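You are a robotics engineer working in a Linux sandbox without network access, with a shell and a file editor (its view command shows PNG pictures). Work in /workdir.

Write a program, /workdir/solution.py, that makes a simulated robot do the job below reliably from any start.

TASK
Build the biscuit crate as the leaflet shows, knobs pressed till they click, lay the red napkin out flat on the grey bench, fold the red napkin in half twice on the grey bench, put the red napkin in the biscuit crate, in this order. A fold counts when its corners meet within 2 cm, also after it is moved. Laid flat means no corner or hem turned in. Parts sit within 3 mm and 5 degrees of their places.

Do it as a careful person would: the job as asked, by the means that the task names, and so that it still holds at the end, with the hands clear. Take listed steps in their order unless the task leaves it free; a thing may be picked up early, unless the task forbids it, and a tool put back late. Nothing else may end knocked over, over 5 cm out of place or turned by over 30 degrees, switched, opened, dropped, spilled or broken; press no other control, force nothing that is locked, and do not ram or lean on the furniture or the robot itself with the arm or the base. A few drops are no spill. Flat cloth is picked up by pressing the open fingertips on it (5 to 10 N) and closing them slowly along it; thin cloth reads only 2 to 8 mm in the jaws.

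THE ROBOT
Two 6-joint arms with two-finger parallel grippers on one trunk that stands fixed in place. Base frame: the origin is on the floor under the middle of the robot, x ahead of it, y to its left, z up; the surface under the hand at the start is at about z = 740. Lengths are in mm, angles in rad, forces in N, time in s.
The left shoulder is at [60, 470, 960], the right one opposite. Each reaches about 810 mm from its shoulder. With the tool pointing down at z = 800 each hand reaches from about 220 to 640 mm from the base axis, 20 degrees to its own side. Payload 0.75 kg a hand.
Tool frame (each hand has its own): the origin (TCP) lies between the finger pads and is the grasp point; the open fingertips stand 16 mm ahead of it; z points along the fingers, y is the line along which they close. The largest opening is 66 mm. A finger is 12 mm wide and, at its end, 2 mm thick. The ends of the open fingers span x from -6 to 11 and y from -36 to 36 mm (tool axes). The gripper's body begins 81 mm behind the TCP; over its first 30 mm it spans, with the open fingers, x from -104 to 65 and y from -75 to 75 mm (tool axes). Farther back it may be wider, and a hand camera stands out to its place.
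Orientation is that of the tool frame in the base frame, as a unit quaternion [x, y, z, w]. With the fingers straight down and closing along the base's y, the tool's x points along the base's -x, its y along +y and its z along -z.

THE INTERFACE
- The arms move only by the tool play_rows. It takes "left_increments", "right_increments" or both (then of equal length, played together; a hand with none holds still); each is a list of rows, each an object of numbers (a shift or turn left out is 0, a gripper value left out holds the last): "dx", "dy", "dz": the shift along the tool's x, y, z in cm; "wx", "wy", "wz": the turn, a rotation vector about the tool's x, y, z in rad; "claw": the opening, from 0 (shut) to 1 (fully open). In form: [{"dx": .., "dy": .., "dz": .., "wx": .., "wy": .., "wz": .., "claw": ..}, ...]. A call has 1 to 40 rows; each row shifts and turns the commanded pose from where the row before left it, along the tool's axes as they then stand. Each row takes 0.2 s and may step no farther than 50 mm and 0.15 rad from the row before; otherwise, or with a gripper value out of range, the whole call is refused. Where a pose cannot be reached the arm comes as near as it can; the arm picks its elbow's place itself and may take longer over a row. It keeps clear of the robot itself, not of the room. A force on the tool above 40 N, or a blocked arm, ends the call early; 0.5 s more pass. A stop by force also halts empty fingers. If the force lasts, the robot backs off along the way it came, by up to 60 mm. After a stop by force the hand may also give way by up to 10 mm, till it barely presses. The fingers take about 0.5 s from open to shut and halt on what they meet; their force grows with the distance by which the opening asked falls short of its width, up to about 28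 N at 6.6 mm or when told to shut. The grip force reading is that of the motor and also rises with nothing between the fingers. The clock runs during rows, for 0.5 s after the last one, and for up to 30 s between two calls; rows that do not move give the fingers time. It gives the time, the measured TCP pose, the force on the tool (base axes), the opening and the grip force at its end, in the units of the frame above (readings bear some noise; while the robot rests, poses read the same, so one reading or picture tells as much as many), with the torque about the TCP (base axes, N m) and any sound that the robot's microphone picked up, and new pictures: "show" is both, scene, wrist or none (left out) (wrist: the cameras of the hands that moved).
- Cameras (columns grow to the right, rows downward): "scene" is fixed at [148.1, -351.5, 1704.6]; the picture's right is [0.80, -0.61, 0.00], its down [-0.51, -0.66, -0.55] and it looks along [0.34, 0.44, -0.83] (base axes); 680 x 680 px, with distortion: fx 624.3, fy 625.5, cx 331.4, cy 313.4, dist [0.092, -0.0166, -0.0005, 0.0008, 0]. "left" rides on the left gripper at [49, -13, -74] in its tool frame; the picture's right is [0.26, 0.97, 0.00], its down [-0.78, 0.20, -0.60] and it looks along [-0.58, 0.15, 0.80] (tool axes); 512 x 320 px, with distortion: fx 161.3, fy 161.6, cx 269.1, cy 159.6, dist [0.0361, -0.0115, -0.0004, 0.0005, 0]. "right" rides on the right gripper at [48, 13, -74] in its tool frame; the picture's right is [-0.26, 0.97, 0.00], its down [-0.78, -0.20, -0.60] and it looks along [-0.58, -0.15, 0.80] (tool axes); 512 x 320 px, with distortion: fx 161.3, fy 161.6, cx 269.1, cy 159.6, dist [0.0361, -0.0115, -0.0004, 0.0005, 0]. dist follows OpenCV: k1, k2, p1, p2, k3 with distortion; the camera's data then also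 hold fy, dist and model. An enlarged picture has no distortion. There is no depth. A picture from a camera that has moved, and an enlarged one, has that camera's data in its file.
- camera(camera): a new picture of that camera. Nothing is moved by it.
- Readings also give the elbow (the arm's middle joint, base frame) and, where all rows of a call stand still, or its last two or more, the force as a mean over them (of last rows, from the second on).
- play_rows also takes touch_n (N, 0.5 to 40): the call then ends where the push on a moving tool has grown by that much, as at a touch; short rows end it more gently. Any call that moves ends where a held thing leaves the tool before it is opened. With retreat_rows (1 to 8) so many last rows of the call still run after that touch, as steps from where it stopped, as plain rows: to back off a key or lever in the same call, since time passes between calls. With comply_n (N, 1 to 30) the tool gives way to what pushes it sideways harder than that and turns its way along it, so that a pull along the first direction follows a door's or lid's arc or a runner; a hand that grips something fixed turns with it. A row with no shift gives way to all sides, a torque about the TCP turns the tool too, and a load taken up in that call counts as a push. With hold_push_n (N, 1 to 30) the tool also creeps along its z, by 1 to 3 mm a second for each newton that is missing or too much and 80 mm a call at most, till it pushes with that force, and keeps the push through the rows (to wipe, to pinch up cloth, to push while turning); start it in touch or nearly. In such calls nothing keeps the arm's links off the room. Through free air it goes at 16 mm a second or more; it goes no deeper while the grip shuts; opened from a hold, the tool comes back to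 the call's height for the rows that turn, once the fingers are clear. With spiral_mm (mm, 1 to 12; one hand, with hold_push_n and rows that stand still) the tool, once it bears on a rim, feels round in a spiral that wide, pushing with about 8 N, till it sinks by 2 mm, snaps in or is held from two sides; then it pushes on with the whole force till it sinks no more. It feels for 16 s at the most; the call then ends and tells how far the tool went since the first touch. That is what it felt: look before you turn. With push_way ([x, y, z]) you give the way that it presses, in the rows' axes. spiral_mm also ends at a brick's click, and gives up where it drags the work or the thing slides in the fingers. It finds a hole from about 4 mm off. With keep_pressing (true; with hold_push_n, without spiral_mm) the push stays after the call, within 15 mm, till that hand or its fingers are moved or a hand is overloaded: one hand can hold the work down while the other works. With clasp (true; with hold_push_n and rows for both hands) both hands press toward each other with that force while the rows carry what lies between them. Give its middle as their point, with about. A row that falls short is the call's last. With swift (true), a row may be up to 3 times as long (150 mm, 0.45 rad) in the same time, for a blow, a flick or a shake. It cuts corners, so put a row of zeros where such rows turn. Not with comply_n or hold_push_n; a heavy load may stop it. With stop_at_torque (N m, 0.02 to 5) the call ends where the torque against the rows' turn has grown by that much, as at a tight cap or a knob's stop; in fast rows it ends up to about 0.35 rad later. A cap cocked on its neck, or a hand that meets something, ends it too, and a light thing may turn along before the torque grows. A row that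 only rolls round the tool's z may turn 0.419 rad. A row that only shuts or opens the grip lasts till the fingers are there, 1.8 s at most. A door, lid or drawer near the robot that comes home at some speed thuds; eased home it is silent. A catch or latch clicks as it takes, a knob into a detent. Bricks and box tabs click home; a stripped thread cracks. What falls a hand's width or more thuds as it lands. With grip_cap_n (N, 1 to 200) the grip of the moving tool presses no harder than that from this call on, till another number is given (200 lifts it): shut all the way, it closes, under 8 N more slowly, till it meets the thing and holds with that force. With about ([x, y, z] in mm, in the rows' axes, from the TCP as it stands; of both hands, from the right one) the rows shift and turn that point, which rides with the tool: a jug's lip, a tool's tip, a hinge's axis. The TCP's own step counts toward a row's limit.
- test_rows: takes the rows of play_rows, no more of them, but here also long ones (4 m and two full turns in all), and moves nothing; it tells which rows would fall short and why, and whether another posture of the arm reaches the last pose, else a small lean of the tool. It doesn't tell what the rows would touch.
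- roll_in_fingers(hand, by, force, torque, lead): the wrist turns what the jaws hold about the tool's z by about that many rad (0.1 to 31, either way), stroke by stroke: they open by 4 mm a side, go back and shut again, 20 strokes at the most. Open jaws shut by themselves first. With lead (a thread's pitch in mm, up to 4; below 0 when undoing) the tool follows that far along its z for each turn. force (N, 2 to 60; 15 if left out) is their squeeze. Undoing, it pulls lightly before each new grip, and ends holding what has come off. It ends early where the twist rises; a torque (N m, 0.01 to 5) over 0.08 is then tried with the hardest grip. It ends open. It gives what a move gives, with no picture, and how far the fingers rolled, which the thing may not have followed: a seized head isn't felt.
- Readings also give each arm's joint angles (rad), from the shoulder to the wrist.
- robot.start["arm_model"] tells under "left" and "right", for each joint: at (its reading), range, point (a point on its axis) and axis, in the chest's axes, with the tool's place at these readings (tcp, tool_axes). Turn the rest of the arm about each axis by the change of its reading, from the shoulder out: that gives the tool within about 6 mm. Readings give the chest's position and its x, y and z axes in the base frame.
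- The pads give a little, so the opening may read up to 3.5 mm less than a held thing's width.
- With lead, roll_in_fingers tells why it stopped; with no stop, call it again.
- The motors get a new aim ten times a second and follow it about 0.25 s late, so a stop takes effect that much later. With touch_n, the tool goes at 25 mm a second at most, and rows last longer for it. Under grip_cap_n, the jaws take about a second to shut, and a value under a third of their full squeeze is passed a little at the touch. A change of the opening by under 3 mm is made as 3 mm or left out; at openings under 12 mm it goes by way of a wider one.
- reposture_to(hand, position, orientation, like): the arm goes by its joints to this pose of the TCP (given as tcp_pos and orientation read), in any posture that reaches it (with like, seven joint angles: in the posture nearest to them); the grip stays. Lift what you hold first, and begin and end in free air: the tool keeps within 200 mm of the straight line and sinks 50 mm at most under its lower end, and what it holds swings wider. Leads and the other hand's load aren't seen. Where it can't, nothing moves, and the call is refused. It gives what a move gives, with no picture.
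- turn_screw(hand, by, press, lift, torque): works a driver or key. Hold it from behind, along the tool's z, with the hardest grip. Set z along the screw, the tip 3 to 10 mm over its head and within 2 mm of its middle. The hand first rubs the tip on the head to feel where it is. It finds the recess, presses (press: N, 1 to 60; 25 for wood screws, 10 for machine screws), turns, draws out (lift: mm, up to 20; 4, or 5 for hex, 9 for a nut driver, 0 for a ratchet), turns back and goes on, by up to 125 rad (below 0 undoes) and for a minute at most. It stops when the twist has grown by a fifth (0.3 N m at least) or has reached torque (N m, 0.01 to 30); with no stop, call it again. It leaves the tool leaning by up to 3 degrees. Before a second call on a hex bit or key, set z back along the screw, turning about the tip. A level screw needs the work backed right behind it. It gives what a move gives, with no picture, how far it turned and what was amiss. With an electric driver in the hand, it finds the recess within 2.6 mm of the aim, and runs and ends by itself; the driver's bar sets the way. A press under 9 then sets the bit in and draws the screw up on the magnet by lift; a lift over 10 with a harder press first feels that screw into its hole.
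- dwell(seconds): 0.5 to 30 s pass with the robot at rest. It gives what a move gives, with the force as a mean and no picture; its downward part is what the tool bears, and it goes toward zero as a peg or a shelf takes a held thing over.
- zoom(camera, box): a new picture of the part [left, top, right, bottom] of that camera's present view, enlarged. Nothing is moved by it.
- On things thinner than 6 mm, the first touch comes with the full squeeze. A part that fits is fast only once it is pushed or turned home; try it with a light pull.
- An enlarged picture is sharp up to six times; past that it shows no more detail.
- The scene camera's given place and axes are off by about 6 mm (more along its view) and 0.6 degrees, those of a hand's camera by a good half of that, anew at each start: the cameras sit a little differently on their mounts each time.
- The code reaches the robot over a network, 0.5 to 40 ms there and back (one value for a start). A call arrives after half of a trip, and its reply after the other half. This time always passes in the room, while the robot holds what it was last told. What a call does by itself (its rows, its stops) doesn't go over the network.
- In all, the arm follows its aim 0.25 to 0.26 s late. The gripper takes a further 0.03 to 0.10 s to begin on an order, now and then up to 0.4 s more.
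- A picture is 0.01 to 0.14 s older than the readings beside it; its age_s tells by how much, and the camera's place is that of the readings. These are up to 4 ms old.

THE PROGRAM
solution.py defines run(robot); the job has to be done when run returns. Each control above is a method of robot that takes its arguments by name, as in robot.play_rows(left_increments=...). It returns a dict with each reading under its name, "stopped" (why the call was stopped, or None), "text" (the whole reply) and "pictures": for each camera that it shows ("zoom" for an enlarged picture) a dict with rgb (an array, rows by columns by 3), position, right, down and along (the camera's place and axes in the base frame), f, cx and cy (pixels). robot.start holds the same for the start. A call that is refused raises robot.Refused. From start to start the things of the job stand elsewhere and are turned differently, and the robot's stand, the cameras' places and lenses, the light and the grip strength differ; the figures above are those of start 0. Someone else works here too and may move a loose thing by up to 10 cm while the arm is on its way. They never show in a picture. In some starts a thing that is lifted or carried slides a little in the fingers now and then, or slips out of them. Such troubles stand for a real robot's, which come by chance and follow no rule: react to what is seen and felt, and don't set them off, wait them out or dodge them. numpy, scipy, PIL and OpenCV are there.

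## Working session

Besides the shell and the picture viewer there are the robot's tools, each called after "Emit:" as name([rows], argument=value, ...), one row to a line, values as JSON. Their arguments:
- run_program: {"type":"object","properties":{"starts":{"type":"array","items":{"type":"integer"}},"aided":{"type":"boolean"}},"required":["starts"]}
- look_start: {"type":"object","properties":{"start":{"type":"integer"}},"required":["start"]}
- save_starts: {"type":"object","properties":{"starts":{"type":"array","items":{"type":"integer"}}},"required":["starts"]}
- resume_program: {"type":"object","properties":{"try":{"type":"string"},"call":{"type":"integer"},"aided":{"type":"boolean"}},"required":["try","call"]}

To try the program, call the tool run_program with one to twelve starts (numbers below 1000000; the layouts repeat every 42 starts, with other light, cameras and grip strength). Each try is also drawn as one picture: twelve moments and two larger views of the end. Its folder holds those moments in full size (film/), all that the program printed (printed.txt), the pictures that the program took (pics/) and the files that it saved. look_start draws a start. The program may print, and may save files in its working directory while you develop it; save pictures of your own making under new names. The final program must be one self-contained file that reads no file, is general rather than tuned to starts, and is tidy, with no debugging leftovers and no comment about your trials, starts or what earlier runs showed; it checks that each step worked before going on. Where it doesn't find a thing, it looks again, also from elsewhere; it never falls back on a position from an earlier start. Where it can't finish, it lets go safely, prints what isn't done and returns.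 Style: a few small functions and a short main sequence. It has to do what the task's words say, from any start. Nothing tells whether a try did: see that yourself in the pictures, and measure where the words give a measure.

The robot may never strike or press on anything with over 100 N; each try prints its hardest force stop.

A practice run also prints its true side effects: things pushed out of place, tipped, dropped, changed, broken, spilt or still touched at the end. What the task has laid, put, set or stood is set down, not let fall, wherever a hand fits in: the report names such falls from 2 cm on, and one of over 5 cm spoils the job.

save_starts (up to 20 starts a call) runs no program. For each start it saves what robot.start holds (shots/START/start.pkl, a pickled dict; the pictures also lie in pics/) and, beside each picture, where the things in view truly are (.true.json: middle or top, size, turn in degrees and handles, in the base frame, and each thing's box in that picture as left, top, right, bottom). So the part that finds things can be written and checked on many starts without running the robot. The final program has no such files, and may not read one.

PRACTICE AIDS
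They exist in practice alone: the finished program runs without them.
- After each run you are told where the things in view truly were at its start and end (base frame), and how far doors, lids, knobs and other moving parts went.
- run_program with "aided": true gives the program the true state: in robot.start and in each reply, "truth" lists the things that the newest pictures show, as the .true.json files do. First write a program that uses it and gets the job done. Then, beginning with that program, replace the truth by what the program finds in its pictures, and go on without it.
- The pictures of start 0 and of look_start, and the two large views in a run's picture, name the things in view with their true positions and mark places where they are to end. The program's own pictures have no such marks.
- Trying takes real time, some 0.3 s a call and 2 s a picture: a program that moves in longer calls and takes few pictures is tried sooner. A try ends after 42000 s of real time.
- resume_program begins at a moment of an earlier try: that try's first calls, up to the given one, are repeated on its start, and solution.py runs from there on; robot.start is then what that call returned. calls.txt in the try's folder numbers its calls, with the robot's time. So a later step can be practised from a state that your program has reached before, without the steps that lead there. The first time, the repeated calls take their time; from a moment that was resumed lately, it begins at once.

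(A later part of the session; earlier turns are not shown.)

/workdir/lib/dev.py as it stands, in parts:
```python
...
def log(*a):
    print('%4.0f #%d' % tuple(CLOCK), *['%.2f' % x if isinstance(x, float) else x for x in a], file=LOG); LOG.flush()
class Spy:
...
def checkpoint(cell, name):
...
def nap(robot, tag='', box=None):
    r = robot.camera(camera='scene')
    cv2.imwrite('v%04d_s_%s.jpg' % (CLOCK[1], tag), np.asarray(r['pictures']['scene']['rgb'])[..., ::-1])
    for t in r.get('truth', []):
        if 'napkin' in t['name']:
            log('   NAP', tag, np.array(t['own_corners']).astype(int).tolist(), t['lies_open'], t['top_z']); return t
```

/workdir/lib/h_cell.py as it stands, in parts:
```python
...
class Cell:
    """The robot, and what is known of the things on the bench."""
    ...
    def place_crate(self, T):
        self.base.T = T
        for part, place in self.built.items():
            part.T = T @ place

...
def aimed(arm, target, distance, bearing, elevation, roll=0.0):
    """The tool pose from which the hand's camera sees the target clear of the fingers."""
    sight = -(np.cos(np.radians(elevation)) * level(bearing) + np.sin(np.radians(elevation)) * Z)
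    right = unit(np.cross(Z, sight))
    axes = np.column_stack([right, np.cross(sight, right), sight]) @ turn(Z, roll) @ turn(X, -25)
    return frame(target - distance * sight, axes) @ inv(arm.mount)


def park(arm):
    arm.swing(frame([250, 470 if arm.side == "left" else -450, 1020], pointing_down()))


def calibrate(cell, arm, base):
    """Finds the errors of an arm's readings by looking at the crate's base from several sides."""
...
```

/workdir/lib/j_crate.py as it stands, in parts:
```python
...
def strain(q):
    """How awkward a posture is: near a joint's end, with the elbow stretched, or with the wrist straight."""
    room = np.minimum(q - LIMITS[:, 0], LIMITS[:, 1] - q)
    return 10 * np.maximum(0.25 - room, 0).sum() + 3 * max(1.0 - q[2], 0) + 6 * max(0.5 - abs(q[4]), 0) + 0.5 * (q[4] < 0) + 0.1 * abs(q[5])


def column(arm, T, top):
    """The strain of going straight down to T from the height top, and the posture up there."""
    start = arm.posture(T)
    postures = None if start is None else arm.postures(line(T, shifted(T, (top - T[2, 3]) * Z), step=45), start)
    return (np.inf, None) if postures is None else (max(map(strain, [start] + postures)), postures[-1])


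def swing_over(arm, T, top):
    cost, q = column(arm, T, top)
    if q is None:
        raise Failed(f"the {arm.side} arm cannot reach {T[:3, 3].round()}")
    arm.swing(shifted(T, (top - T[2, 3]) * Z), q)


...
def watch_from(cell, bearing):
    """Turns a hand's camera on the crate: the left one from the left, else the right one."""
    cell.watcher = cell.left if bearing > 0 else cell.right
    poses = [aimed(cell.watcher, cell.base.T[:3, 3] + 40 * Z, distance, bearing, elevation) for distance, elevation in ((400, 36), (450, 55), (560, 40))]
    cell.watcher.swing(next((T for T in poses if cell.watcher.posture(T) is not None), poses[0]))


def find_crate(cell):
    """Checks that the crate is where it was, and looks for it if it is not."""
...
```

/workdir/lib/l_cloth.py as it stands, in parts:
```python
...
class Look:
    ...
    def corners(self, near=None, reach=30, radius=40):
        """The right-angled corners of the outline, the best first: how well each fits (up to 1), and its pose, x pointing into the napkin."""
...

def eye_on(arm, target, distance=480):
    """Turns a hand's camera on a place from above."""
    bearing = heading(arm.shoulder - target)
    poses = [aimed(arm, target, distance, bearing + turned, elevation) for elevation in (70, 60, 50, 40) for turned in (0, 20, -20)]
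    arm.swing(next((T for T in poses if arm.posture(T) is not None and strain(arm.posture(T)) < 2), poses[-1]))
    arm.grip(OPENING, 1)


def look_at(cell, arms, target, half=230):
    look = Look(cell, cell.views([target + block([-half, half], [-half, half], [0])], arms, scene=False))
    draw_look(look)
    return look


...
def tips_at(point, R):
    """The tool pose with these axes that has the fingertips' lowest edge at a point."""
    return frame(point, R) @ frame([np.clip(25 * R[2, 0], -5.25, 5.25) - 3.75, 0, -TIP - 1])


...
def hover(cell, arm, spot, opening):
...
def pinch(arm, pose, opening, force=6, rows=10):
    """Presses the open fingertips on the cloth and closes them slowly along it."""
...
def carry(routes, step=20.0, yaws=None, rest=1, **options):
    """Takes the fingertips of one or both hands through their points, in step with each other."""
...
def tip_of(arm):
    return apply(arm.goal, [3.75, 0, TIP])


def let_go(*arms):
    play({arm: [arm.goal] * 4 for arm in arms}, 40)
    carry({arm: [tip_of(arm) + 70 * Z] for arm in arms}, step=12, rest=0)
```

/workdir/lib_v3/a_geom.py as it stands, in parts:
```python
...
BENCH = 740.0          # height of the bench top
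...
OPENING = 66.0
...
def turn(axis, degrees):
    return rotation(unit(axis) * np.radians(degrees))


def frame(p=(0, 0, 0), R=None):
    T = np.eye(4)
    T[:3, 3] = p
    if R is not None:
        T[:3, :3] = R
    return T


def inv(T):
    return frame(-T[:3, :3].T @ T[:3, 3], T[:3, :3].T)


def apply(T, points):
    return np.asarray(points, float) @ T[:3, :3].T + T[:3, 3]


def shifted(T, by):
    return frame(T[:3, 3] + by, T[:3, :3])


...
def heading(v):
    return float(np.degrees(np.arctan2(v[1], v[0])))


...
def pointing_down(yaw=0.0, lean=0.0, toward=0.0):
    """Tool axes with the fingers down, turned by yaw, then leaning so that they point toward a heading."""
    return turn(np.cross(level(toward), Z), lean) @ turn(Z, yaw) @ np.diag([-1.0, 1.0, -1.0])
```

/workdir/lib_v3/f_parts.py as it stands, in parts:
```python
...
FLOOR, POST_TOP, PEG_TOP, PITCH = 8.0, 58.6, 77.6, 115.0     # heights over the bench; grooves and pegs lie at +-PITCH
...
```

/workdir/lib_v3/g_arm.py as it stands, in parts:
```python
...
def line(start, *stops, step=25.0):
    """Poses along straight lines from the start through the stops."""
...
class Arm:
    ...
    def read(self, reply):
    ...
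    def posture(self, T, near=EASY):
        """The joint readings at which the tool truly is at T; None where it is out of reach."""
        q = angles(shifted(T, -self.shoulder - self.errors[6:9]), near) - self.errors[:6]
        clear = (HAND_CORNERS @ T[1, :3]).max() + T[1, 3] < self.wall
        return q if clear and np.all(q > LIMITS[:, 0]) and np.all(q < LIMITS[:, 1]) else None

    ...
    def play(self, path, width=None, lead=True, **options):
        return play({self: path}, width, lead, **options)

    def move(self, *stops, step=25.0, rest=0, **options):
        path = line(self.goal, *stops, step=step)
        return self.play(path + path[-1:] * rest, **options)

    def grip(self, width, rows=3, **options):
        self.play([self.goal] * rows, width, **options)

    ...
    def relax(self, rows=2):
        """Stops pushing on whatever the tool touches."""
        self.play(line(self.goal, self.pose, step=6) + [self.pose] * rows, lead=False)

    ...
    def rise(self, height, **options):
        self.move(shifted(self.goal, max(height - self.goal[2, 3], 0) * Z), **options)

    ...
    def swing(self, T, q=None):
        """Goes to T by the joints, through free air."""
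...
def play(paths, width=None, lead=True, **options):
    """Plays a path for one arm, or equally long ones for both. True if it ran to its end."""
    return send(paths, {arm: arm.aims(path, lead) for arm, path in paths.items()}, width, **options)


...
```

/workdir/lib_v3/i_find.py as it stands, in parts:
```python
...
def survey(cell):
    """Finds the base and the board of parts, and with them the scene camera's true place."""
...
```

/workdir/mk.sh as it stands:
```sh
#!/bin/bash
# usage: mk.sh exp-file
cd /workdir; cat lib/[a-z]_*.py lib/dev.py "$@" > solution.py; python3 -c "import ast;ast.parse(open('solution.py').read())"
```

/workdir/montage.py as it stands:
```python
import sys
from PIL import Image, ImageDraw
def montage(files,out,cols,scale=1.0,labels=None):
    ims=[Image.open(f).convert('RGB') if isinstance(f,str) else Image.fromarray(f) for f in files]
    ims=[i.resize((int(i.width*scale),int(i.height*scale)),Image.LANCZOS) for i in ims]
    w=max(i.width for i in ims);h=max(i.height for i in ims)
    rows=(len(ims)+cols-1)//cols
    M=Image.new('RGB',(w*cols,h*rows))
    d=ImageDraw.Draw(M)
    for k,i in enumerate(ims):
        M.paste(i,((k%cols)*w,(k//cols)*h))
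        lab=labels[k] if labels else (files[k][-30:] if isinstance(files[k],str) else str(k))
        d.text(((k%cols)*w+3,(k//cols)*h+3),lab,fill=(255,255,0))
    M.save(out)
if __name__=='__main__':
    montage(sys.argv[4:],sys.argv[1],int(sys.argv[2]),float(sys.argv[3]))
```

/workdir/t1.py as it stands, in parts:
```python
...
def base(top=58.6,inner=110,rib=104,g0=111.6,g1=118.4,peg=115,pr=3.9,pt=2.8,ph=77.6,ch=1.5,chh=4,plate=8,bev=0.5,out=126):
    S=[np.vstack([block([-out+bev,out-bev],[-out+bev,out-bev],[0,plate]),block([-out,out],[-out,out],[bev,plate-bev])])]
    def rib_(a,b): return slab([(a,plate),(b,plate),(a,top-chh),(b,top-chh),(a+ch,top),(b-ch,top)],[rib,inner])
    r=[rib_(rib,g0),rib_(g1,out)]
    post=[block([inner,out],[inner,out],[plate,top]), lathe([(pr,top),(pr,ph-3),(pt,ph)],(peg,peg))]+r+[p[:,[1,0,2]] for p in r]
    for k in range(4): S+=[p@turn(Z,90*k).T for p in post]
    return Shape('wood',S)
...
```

View /workdir/tmp/m.jpg

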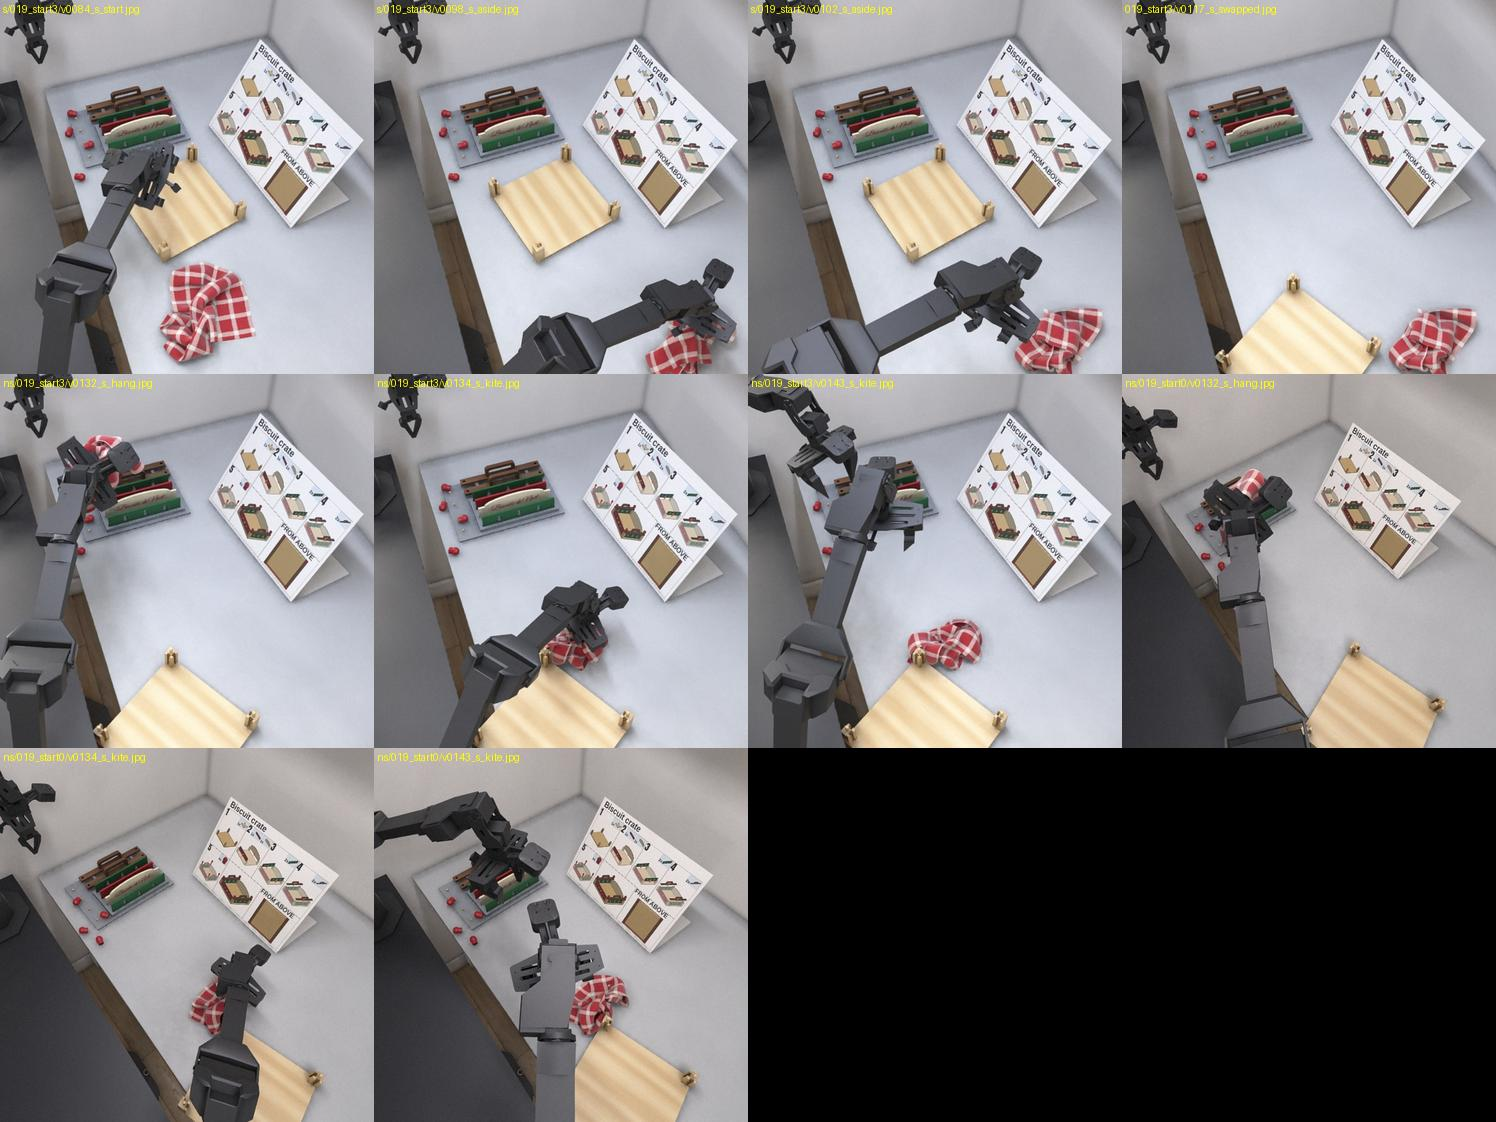

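View /workdir/tmp/m2.jpg

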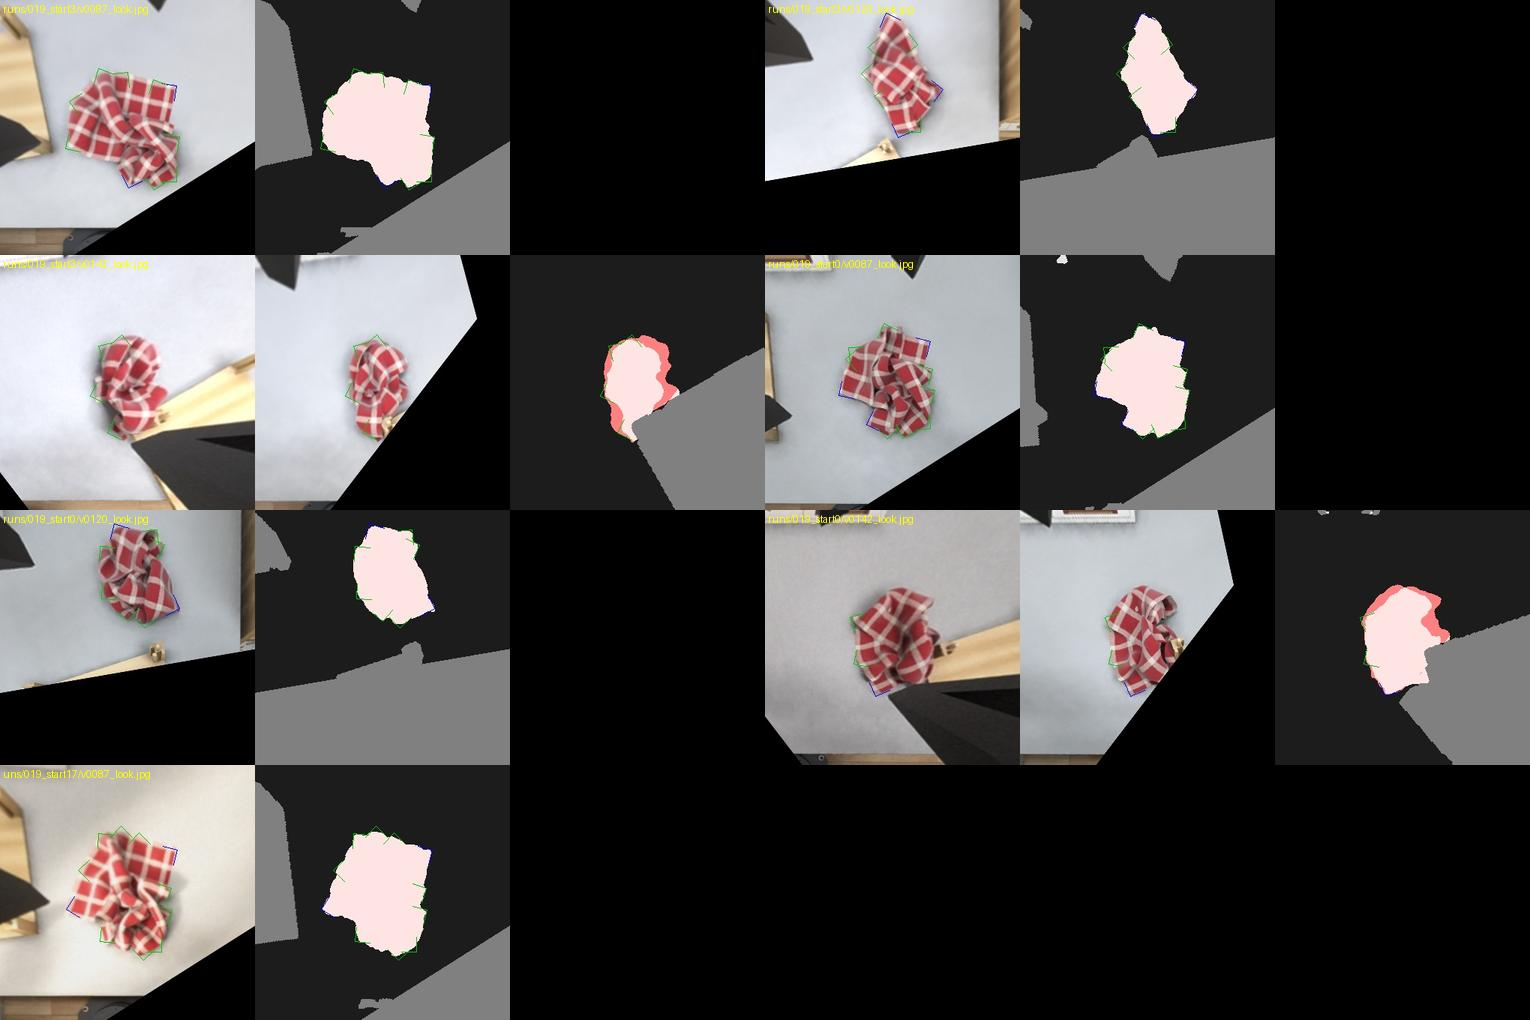

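```bash
cd /workdir && python3 - <<'EOF'
s=open('lib/l_cloth.py').read()
a=s.index('def eye_on'); b=s.index('def look_at')
s=s[:a]+'''def eye_on(arm, target):
    """Turns a hand's camera on a place on the bench, from the hand's own side."""
    bearing = heading(arm.shoulder - target)
    poses = [aimed(arm, target, distance, bearing + turned, elevation)
             for distance, elevation in ((490, 52), (520, 45), (430, 62), (400, 72), (380, 85)) for turned in (0, 15, -15)]
    arm.swing(next((T for T in poses if arm.posture(T) is not None and strain(arm.posture(T)) < 2), poses[0]))
    arm.grip(OPENING, 1)


'''+s[b:]
open('lib/l_cloth.py','w').write(s)
EOF
cat > exp/prelude.py <<'EOF'


def true_corners(robot, look, tag='', least=0.7):
    t = nap(robot, tag)
    C = np.array(t['own_corners']) if t else np.zeros((0, 3))
    out = []
    for s, T in look.corners():
        d = np.linalg.norm(C - T[:3, 3], axis=1) if len(C) else [0]
        if s > least: log('    corner %.2f' % s, T[:2, 3], heading(T[:, 0]), 'true', int(np.argmin(d)), min(d))
        if min(d) < 22 and s > least: out.append((s, T, int(np.argmin(d))))
    return out


def take_corner(cell, arm, corner, opening=36, inset=26, spin=0, side=0, force=6):
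    spot = corner @ frame([inset, side, 0], turn(Z, spin))
    pose = hover(cell, arm, spot, opening)
    return pinch(arm, pose, opening, force)


def push_base(cell, arm, to):
    T = cell.base.T
    p = apply(T, [0, 145, 0]); p[2] = BENCH + 3
    yaw = 90
    R = pointing_down(yaw, 32 if arm is cell.left else -32, -90)
    best = min((tips_at(p, R @ turn(Z, f)) for f in (0, 180)), key=lambda P: column(arm, P, 850)[0])
    swing_over(arm, best, 850)
    arm.move(best, width=66, step=10, rest=1)
    goal = shifted(best, np.r_[to, p[2]] - p)
    arm.move(goal, step=10, rest=1); arm.move(shifted(goal, 20 * Y)); arm.rise(870)


def prelude(robot):
    cell = Cell(robot); L, R = cell.arms
    park(R); park(L)
    parts = survey(cell)
    calibrate(cell, L, cell.base); park(L); calibrate(cell, R, cell.base)
    target = np.array([440, -230, BENCH])
    eye_on(R, target)
    look = look_at(cell, [R], target)
    A = true_corners(robot, look, 'start')[0][1]
    for opening, inset in ((36, 26), (50, 40), (60, 50)):
        if take_corner(cell, R, A, opening, inset): break
        R.rise(850)
    carry({R: [tip_of(R) + 200 * Z, [560, -480, 1160], [620, -480, 1130], [620, -200, 765]]}); nap(robot, 'aside')
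    let_go(R); carry({R: [[450, -380, 950]]}); nap(robot, 'aside')
    watch_from(cell, 150)
    hold = frame([-PITCH, -PITCH, 45], pointing_down(0))
    for _ in range(6):
        before = cell.base.T
        left = np.array([385, -385, BENCH]) - before[:3, 3]
        if np.linalg.norm(left) < 25: break
        step = left * min(1, 170 / np.linalg.norm(left))
        if before[0, 3] > 410: step = np.array([left[0], -40, 0])
        goal = frame(before[:3, 3] + step, turn(Z, -6))
        swing_over(R, before @ hold, 860)
        R.move(before @ hold, width=46, step=10, rest=1); R.grip(0, 4)
        R.play([T @ hold for T in line(R.goal @ inv(hold), goal, step=7)]); R.relax(); R.grip(46); R.rise(860)
        cell.place_crate(frame((R.pose @ inv(hold))[:3, 3] * [1, 1, 0] + BENCH * Z, turn(Z, 0)))
        if cell.base.T[1, 3] < -150: park(L); watch_from(cell, -170)
        find_crate(cell); log('base', cell.base.T[:2, 3], heading(cell.base.T[:, 0]))
    return cell
EOF
cat > exp/n2.py <<'EOF'


def run(robot):
    robot = Spy(robot)
    cell = prelude(robot); L, R = cell.arms
    target = np.array([620, -330, BENCH])
    eye_on(R, target)
    look = look_at(cell, [R], target)
    checkpoint(cell, 'swapped')
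    A = max(true_corners(robot, look, 'swapped'), key=lambda c: c[1][1, 3])[1]
    for opening, inset in ((30, 22), (50, 40), (60, 50)):
        if take_corner(cell, R, A, opening, inset): break
        R.rise(850)
    carry({R: [tip_of(R) + [-30, 50, 250], [520, -50, 1170], [350, 140, 1170]]}); nap(robot, 'hang')
    carry({R: [[350, 140, 1140], [480, -170, 800]]}); nap(robot, 'kite')
    target = np.array([420, 0, BENCH])
    eye_on(L, target)
    look = look_at(cell, [L], target)
    true_corners(robot, look, 'kite')
    checkpoint(cell, 'kite')
EOF
./mk.sh exp/prelude.py exp/n2.py
```

```text
(no output)
```

Emit:
run_program(starts=[3,0,17], aided=true)

```text
start 3: the program ran to its end; ended at 233 s after 207 calls; force stops 0; side effects: napkin is still touched; picture: runs/020_start3/film.png
truly, at the start (base frame, mm): crate base middle [493.0, 64.0, 779.0], turned -78.0 degrees; green fir side middle [475.0, 405.0, 773.0], turned 0.0 degrees; red star side middle [475.0, 370.0, 773.0], turned 0.0 degrees; cream arched side middle [475.0, 335.0, 784.0], turned 0.0 degrees; green fir side middle [475.0, 300.0, 773.0], turned 0.0 degrees; handle rail middle [475.0, 486.0, 781.0], turned 0.0 degrees; handle rail middle [475.0, 443.0, 781.0], turned 0.0 degrees; red corner knob middle [303.0, 489.0, 759.0], turned -78.0 degrees; red corner knob middle [277.0, 421.0, 752.0], turned 149.0 degrees; red corner knob middle [320.0, 347.0, 759.0], turned -102.0 degrees; red corner knob middle [268.0, 248.0, 750.0], turned -119.0 degrees; red napkin middle [428.0, -245.0, 756.0], its own corners [[388.0, -284.0, 741.0], [329.0, -239.0, 754.0], [415.0, -145.0, 741.0], [532.0, -329.0, 741.0]], 35% lying open; grey bench top [645.0, 30.0, 740.0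], turned 90.0 degrees; biscuit crate top [493.0, 64.0, 749.0], turned -78.0 degrees; crate parts board middle [450.0, 390.0, 750.0], turned -90.0 degrees
truly, at the end (base frame, mm): crate base middle [366.0, -367.0, 779.0], turned -87.0 degrees; green fir side middle [475.0, 405.0, 773.0], turned 0.0 degrees; red star side middle [475.0, 370.0, 773.0], turned 0.0 degrees; cream arched side middle [475.0, 335.0, 784.0], turned 0.0 degrees; green fir side middle [475.0, 300.0, 773.0], turned 0.0 degrees; handle rail middle [475.0, 486.0, 781.0], turned 0.0 degrees; handle rail middle [475.0, 443.0, 781.0], turned 0.0 degrees; red corner knob middle [303.0, 489.0, 759.0], turned -78.0 degrees; red corner knob middle [277.0, 421.0, 752.0], turned 149.0 degrees; red corner knob middle [320.0, 347.0, 759.0], turned -102.0 degrees; red corner knob middle [268.0, 248.0, 750.0], turned -119.0 degrees; red napkin middle [441.0, -58.0, 758.0], its own corners [[496.0, -169.0, 741.0], [447.0, -139.0, 740.0], [383.0, 77.0, 743.0], [426.0, 115.0, 741.0]], 35% lying open; grey bench top [645.0, 30.0, 740.0], turned 90.0 degrees; biscuit crate leaflet middle [806.0, 117.0, 873.0], turned -82.0 degrees; crate parts board middle [450.0, 390.0, 750.0], turned -90.0 degrees

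start 0: the program ran to its end; ended at 248 s after 204 calls; force stops 0; side effects: none; picture: runs/020_start0/film.png
truly, at the start (base frame, mm): crate base middle [485.0, 131.0, 779.0], turned -85.0 degrees; green fir side middle [483.0, 437.0, 773.0], turned 2.0 degrees; red star side middle [484.0, 402.0, 773.0], turned 2.0 degrees; cream arched side middle [485.0, 367.0, 784.0], turned 2.0 degrees; green fir side middle [486.0, 333.0, 773.0], turned 2.0 degrees; handle rail middle [481.0, 518.0, 781.0], turned 2.0 degrees; handle rail middle [482.0, 475.0, 781.0], turned 2.0 degrees; red corner knob middle [265.0, 328.0, 751.0], turned 56.0 degrees; red corner knob middle [301.0, 440.0, 759.0], turned 31.0 degrees; red corner knob middle [288.0, 263.0, 751.0], turned -155.0 degrees; red corner knob middle [348.0, 335.0, 759.0], turned -107.0 degrees; red napkin middle [483.0, -229.0, 757.0], its own corners [[441.0, -255.0, 740.0], [388.0, -229.0, 757.0], [434.0, -199.0, 771.0], [572.0, -304.0, 741.0]], 25% lying open; grey bench top [645.0, 30.0, 740.0], turned 90.0 degrees; biscuit crate top [485.0, 131.0, 749.0], turned -85.0 degrees; crate parts board middle [459.0, 422.0, 750.0], turned -88.0 degrees
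truly, at the end (base frame, mm): crate base middle [377.0, -354.0, 779.0], turned -87.0 degrees; green fir side middle [483.0, 437.0, 773.0], turned 2.0 degrees; red star side middle [484.0, 402.0, 773.0], turned 2.0 degrees; cream arched side middle [485.0, 367.0, 784.0], turned 2.0 degrees; green fir side middle [486.0, 333.0, 773.0], turned 2.0 degrees; handle rail middle [481.0, 518.0, 781.0], turned 2.0 degrees; handle rail middle [482.0, 475.0, 781.0], turned 2.0 degrees; red corner knob middle [265.0, 328.0, 751.0], turned 56.0 degrees; red corner knob middle [301.0, 440.0, 759.0], turned 31.0 degrees; red corner knob middle [288.0, 263.0, 751.0], turned -155.0 degrees; red corner knob middle [348.0, 335.0, 759.0], turned -107.0 degrees; red napkin middle [603.0, -328.0, 754.0], its own corners [[615.0, -361.0, 741.0], [550.0, -402.0, 741.0], [703.0, -359.0, 741.0], [644.0, -176.0, 772.0]], 30% lying open; grey bench top [645.0, 30.0, 740.0], turned 90.0 degrees; biscuit crate leaflet middle [800.0, 100.0, 873.0], turned -89.0 degrees; crate parts board middle [459.0, 422.0, 750.0], turned -88.0 degrees

start 17: the program crashed; ended at 130 s after 141 calls; force stops 0; side effects: none; picture: runs/020_start17/film.png
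truly, at the start (base frame, mm): crate base middle [476.0, 106.0, 779.0], turned -83.0 degrees; green fir side middle [475.0, 405.0, 773.0], turned 0.0 degrees; red star side middle [475.0, 370.0, 773.0], turned 0.0 degrees; cream arched side middle [475.0, 335.0, 784.0], turned 0.0 degrees; green fir side middle [475.0, 300.0, 773.0], turned 0.0 degrees; handle rail middle [475.0, 486.0, 781.0], turned 0.0 degrees; handle rail middle [475.0, 443.0, 781.0], turned 0.0 degrees; red corner knob middle [310.0, 324.0, 759.0], turned -47.0 degrees; red corner knob middle [304.0, 263.0, 751.0], turned -62.0 degrees; red corner knob middle [273.0, 356.0, 751.0], turned -155.0 degrees; red corner knob middle [270.0, 420.0, 751.0], turned 171.0 degrees; red napkin middle [434.0, -215.0, 756.0], its own corners [[388.0, -244.0, 741.0], [343.0, -169.0, 750.0], [408.0, -83.0, 741.0], [542.0, -309.0, 741.0]], 35% lying open; grey bench top [645.0, 30.0, 740.0], turned 90.0 degrees; crate parts board middle [450.0, 390.0, 750.0], turned -90.0 degrees
truly, at the end (base frame, mm): crate base middle [360.0, -235.0, 779.0], turned -88.0 degrees; green fir side middle [475.0, 405.0, 773.0], turned 0.0 degrees; red star side middle [475.0, 370.0, 773.0], turned 0.0 degrees; cream arched side middle [475.0, 335.0, 784.0], turned 0.0 degrees; green fir side middle [475.0, 300.0, 773.0], turned 0.0 degrees; handle rail middle [475.0, 486.0, 781.0], turned 0.0 degrees; handle rail middle [475.0, 443.0, 781.0], turned 0.0 degrees; red corner knob middle [310.0, 324.0, 759.0], turned -47.0 degrees; red corner knob middle [304.0, 263.0, 751.0], turned -62.0 degrees; red corner knob middle [273.0, 356.0, 751.0], turned -155.0 degrees; red corner knob middle [270.0, 420.0, 751.0], turned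 171.0 degrees; red napkin middle [514.0, -373.0, 756.0], its own corners [[467.0, -377.0, 741.0], [401.0, -298.0, 741.0], [628.0, -330.0, 741.0], [678.0, -413.0, 747.0]], 29% lying open; grey bench top [645.0, 30.0, 740.0], turned 90.0 degrees; biscuit crate top [360.0, -235.0, 749.0], turned -88.0 degrees; crate parts board middle [450.0, 390.0, 750.0], turned -90.0 degrees
Traceback (most recent call last):
  File "solution.py", line 1579, in run
    cell = prelude(robot); L, R = cell.arms
  File "solution.py", line 1573, in prelude
    find_crate(cell); log('base', cell.base.T[:2, 3], heading(cell.base.T[:, 0]))
    ~~~~~~~~~~^^^^^^
  File "solution.py", line 842, in find_crate
    raise Failed("the crate is not to be seen")
<run_path>.Failed: the crate is not to be seen
```

```bash
cd /workdir && for s in 3 0 17; do echo == $s; grep -vE "cal |errors|survey" runs/020_start$s/log.txt | cut -c1-160; done; python3 montage.py tmp/m.jpg 5 0.45 runs/020_start{3,0,17}/v*_s_*.jpg;  python3 montage.py tmp/m2.jpg 2 0.9 runs/020_start{3,0}/v*look.jpg
```

```text
== 3
  45 #87    NAP start [[388, -284, 741], [329, -239, 754], [415, -145, 741], [532, -329, 741]] 0.35 805.00
  45 #87     corner 0.90 [ 523.5 -333.5] 120.00 true 3 9.62
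  45 #87     corner 0.84 [ 325.5 -236. ] -15.00 true 1 13.79
  45 #87     corner 0.78 [ 319.5 -293. ] 0.00 true 1 56.35
  45 #87     corner 0.77 [ 334.5 -326. ] 45.00 true 0 68.02
  45 #87     corner 0.73 [ 430.5 -333.5] 130.00 true 0 65.24
  45 #87     corner 0.71 [ 492.  -108.5] -125.00 true 2 85.21
  45 #87 hover right 0.13 [ 510.5 -311.   741. ] (array([ 0.,  0., -1.]), array([-0.5,  0.9,  0. ]))
  54 #91  touch r p [ 512.1 -315.5  755.3] err [-0.3 -1.2  2.3] [-0.1 -0.1 -0.1] F [-5.3 -2.   8.5] w 35.90
  56 #93  press r p [ 512.  -315.6  755.1] err [-0.3 -1.3 -0.2] [ 0.  -0.1 -0.1] F [-2.6 -0.4 14.2] w 35.90
  61 #94  shut r p [ 512.5 -315.5  755.1] err [ 0.2 -1.3 -0.2] [-0.  -0.2 -0.1] F [ 4.1  0.9 15.2] w 0.00
  64 #96  up r p [ 511.9 -315.6  769.9] err [-0.4 -1.4 -0.4] [-0.1  0.1 -0. ] F [ 6.9  2.6 -5.8] w 0.00
  65 #97 hover right 0.14 [ 503.5 -298.9  741. ] (array([ 0.,  0., -1.]), array([-0.5,  0.9,  0. ]))
  71 #101  touch r p [ 505.8 -302.3  755.5] err [ 0.4 -0.2  2.5] [-0.1 -0.1 -0.1] F [0.2 0.3 7.8] w 49.50
  74 #103  press r p [ 505.7 -302.5  755.4] err [ 0.3 -0.4 -0.1] [-0.1 -0.1 -0.1] F [ 4.9  1.3 14.6] w 49.50
  82 #104  shut r p [ 506.1 -302.   755.4] err [ 0.7  0.1 -0.1] [-0.1 -0.4 -0.2] F [ 2.  -0.6 13.8] w 2.40
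  85 #106  up r p [ 504.2 -302.1  769.9] err [-1.2 -0.  -0.6] [-0.1  0.1  0.3] F [ 7.7  3.2 -5.7] w 2.20
  97 #109    NAP aside [[635, -396, 741], [526, -438, 743], [667, -437, 741], [644, -231, 786]] 0.28 801.00
 104 #113    NAP aside [[635, -396, 741], [527, -439, 743], [667, -437, 741], [640, -166, 766]] 0.29 801.00
 118 #122 crate 0 0.80 [ 0.9 -0.9 -6.1]
 118 #122 base [389.1  21.1] -6.13
 132 #130 crate 0 0.19 [-5.7 11.2 -0.7]
 132 #133 crate 1 0.75 [-3.8  1.6 -1.4]
 132 #133 base [ 368.3 -123.7] 4.62
 151 #143 crate 0 0.15 [-2.6  5.2 -1.5]
 151 #146 crate 1 0.80 [-0.5  1.7 -0.4]
 151 #146 base [ 361.  -268.3] 5.56
 167 #156 crate 0 0.06 [-4.5  5.4 -1.2]
 167 #159 crate 1 0.79 [ 0.7  0.7 -0.5]
 167 #159 base [ 365.  -361.3] 5.54
 180 #169 crate 0 0.12 [-2.9 12.9  1.8]
 180 #172 crate 1 0.81 [0.9 1.3 0.5]
 180 #172 base [ 365.7 -366.2] 3.47
 194 #182 crate 0 0.27 [-5.7 13.1  2.8]
 194 #185 crate 1 0.80 [ 0.9  1.2 -0. ]
 194 #185 base [ 367.1 -367.4] 2.96
 197 #188 CHECKPOINT swapped
 197 #189    NAP swapped [[635, -396, 741], [527, -439, 743], [667, -437, 741], [640, -166, 766]] 0.29 801.00
 197 #189     corner 0.95 [ 552. -485.] 65.00 true 1 52.39
 197 #189     corner 0.85 [ 709.5 -443. ] 135.00 true 2 42.92
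 197 #189     corner 0.80 [ 715.5 -413. ] -160.00 true 2 54.11
 197 #189     corner 0.77 [ 694.5 -362. ] -175.00 true 0 68.53
 197 #189     corner 0.72 [ 523.5 -438.5] 0.00 true 1 4.06
 197 #189 hover right 0.07 [ 545.5 -438.5  741. ] (array([-0.1,  0. , -1. ]), array([-1. ,  0. ,  0.1]))
 205 #193  touch r p [ 548.5 -439.1  755.8] err [-0.1 -0.6  3. ] [-0.1 -0.  -0.1] F [-4.8 -0.3  9.4] w 29.80
 207 #195  press r p [ 548.5 -439.3  755.5] err [-0.1 -0.8 -0.3] [-0.1 -0.  -0. ] F [ 0.  -0.5 13. ] w 29.80
 210 #196  shut r p [ 548.5 -438.3  755.9] err [-0.   0.2  0. ] [-0.2 -0.2  0. ] F [-0.4 -0.2 16. ] w 8.10
 213 #198  up r p [ 546.3 -438.6  769.3] err [-2.2 -0.1 -1.5] [-0.2  0.6 -0.1] F [ 3.2  0.8 -5.4] w 1.90
 224 #201    NAP hang [[374, 128, 1036], [363, 99, 1038], [342, 207, 869], [397, 200, 858]] 0.13 1182.00
 230 #203    NAP kite [[496, -168, 741], [448, -139, 740], [382, 77, 742], [426, 115, 741]] 0.35 812.00
 232 #207    NAP kite [[496, -169, 741], [447, -139, 740], [383, 77, 743], [426, 115, 741]] 0.35 812.00
 232 #207     corner 0.90 [430.5 112. ] -110.00 true 3 5.41
 232 #207     corner 0.84 [ 574.5 -252.5] 135.00 true 0 114.61
 232 #207     corner 0.72 [ 532.5 -264.5] 75.00 true 0 102.24
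 232 #207     corner 0.71 [ 598.5 -194. ] 180.00 true 0 105.50
 232 #207 CHECKPOINT kite
== 0
  45 #87    NAP start [[441, -255, 740], [388, -229, 757], [434, -199, 771], [572, -304, 741]] 0.25 796.00
  45 #87     corner 0.91 [ 456. -131.] -45.00 true 2 77.51
  45 #87     corner 0.89 [ 613.5 -218. ] -160.00 true 3 95.49
  45 #87     corner 0.89 [ 565.5 -314. ] 125.00 true 3 11.93
  45 #87     corner 0.84 [ 399.  -183.5] -65.00 true 2 48.63
  45 #87     corner 0.84 [ 552. -149.] -145.00 true 2 131.62
  45 #87     corner 0.72 [ 613.5 -248. ] 155.00 true 3 69.70
  45 #87     corner 0.71 [ 367.5 -221. ] -15.00 true 1 27.21
  45 #87 hover right 0.13 [ 550.6 -292.7  741. ] (array([ 0.,  0., -1.]), array([-0.6,  0.8,  0. ]))
  54 #91  touch r p [ 554.1 -296.7  758.4] err [ 1.3 -1.   5.4] [-0.  -0.4 -0. ] F [-6.  -3.  10.9] w 36.10
  56 #93  press r p [ 554.1 -296.9  758.4] err [ 1.3 -1.1 -0. ] [-0.  -0.4 -0. ] F [ 8.8  3.5 13.1] w 36.10
  64 #94  shut r p [ 553.7 -296.9  758.4] err [ 1.  -1.2 -0. ] [-0.1 -0.4 -0. ] F [ 0.9 -1.  14.2] w 0.00
  67 #96    STOP play_rows stopped in row 4 (right hand): the held thing left the tool; the commanded pose is now the measured one
  67 #96  up r p [ 552.2 -297.2  771. ] err [0. 0. 0.] [0. 0. 0.] F [11.1  3.6 -0.7] w 0.00
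  69 #97 hover right 0.13 [ 542.6 -281.2  741. ] (array([ 0.,  0., -1.]), array([-0.6,  0.8,  0. ]))
  75 #101  touch r p [ 544.7 -283.8  758.7] err [0.  0.5 5.7] [0.  0.1 0.1] F [-13.8  -6.1  12. ] w 49.50
  77 #103  press r p [ 545.2 -283.5  758.6] err [ 0.5  0.8 -0.1] [0.2 0.  0.1] F [-0.8 -2.8 15.3] w 49.30
  86 #104  shut r p [ 545.8 -282.3  758.5] err [ 1.1  2.  -0.2] [ 0.4 -0.4 -0.1] F [ 5.9  2.2 14.9] w 3.70
  90 #106  up r p [ 543.1 -283.4  770.8] err [-1.6  0.9 -2.9] [-0.2  0.5 -0. ] F [ 5.2  1.8 -6. ] w 2.00
 101 #109    NAP aside [[613, -360, 741], [550, -402, 741], [698, -364, 741], [630, -222, 776]] 0.30 805.00
 108 #113    NAP aside [[613, -360, 741], [550, -402, 741], [698, -364, 741], [639, -174, 774]] 0.30 805.00
 122 #122 crate 0 0.82 [ 2.1  1.8 -5.7]
 122 #122 base [387.4  80.8] -5.66
 136 #130 crate 0 0.10 [-1.   8.3 -1.7]
 136 #133 crate 1 0.69 [0.4 0.3 0.4]
 136 #133 base [362.5 -59.7] 6.39
 154 #143 crate 0 0.07 [ 0.3  1.  -0.2]
 154 #146 crate 1 0.86 [-2.1  1.2 -0.2]
 154 #146 base [ 346.9 -194.1] 8.81
 173 #156 crate 0 0.07 [-2.   1.9 -0.5]
 173 #159 crate 1 0.87 [-1.3 -0.3  0.6]
 173 #159 base [ 351.  -325.4] 9.61
 190 #169 crate 0 0.15 [-4.5  4.7 -2.2]
 190 #172 crate 1 0.84 [-2.2  0.6 -0.8]
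 190 #172 base [ 360.8 -356.1] 5.16
 207 #182 crate 0 0.33 [-3.8 13.3  2.4]
 207 #182 base [ 378.3 -365.5] 2.44
 212 #185 CHECKPOINT swapped
 212 #186    NAP swapped [[613, -360, 741], [550, -402, 741], [698, -364, 741], [639, -174, 774]] 0.30 805.00
 212 #186     corner 0.77 [ 613.5 -168.5] -55.00 true 3 42.07
 212 #186     corner 0.74 [ 681. -431.] 150.00 true 2 69.12
 212 #186     corner 0.74 [ 562.5 -501.5] 85.00 true 1 100.28
 212 #186     corner 0.72 [ 675. -248.] -160.00 true 3 88.66
 212 #186     corner 0.70 [ 697.5 -359. ] 180.00 true 2 5.02
 212 #186 hover right 2.59 [ 675.5 -359.   741. ] (array([ 0.4, -0. , -0.9]), array([-0.9,  0. , -0.4]))
 220 #190  touch r p [ 680.6 -359.2  761.6] err [ 4.1 -0.2  6.4] [ 0.2 -0.7 -0.1] F [-12.3  -3.3   8.1] w 29.90
 223 #192  press r p [ 679.9 -359.4  761.7] err [ 3.4 -0.4  0.1] [ 0.1 -0.7 -0.1] F [11.3  2.9 10.6] w 29.90
 226 #193    STOP play_rows stopped in row 7 (right hand): the held thing left the tool; the commanded pose is now the measured one
 226 #193  shut r p [ 679.1 -358.7  761.6] err [0. 0. 0.] [0. 0. 0.] F [10.1  2.4  1.8] w 13.00
 229 #195  up r p [ 683.8 -357.5  792.2] err [ 4.7  1.2 15.6] [ 0.1 -1.4  0.1] F [20.3  5.  -6.6] w 9.70
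 239 #198    NAP hang [[615, -361, 741], [550, -402, 741], [703, -359, 741], [644, -176, 772]] 0.30 803.00
 245 #200    NAP kite [[615, -361, 741], [550, -402, 741], [703, -359, 741], [644, -176, 772]] 0.30 803.00
 248 #204    NAP kite [[615, -361, 741], [550, -402, 741], [703, -359, 741], [644, -176, 772]] 0.30 803.00
 248 #204     corner 0.90 [ 666.  -222.5] 170.00 true 3 60.06
 248 #204     corner 0.86 [ 640.5 -182. ] -105.00 true 3 31.77
 248 #204     corner 0.72 [ 564.  -243.5] -10.00 true 3 109.17
 248 #204 CHECKPOINT kite
== 17
  47 #87    NAP start [[388, -244, 741], [343, -169, 750], [408, -83, 741], [542, -309, 741]] 0.35 796.00
  47 #87     corner 0.90 [ 544.5 -300.5] 120.00 true 3 8.86
  47 #87     corner 0.88 [ 592.5 -177.5] -165.00 true 3 140.86
  47 #87     corner 0.87 [429. -80.] -75.00 true 2 21.21
  47 #87     corner 0.81 [ 345.  -180.5] -40.00 true 1 14.74
  47 #87     corner 0.76 [ 328.5 -234.5] 5.00 true 0 60.25
  47 #87     corner 0.75 [ 564.  -132.5] -140.00 true 2 163.67
  47 #87 hover right 0.14 [ 531.5 -278.   741. ] (array([ 0.,  0., -1.]), array([-0.5,  0.9,  0. ]))
  56 #91  touch r p [ 534.9 -281.4  757.8] err [ 1.5 -0.1  4.8] [ 0.1 -0.4  0. ] F [-0.3 -0.1 11. ] w 36.00
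  58 #93  press r p [ 534.6 -281.5  757.8] err [ 1.3 -0.2 -0. ] [ 0.  -0.3  0. ] F [ 2.8  1.5 12.6] w 36.00
  67 #94  shut r p [ 534.1 -281.8  757.6] err [ 0.8 -0.5 -0.2] [-0.1 -0.2  0. ] F [-2.1 -1.1 13.2] w 2.10
  70 #96  up r p [ 531.8 -282.7  769.6] err [-1.6 -1.5 -3.3] [-0.3  0.6  0.1] F [ 3.7  2.4 -5.8] w 1.80
  75 #97    STOP play_rows stopped in row 19 (right hand): the held thing left the tool; the commanded pose is now the measured one
  75 #98    NAP aside [[472, -318, 741], [387, -149, 741], [623, -345, 741], [649, -427, 741]] 0.42 798.00
  81 #102    NAP aside [[472, -318, 741], [387, -149, 741], [623, -345, 741], [649, -427, 741]] 0.42 798.00
  96 #111 crate 0 0.76 [ 0.7  3.4 -6.1]
  96 #111 base [389.7  73.9] -6.12
 109 #119 crate 0 0.54 [-7.9 12.  -0. ]
 109 #119 base [377.2 -77.7] -0.01
 128 #129 crate 0 0.24 [-2.6  7.9 -0. ]
 128 #132 crate 1 0.04 [-2.9  0.2 -0.3]
 128 #136 crate 2 0.06 [-2.6 -3.1 -0.5]
 128 #140 crate 3 0.07 [ 2.1  4.3 -0.1]
```

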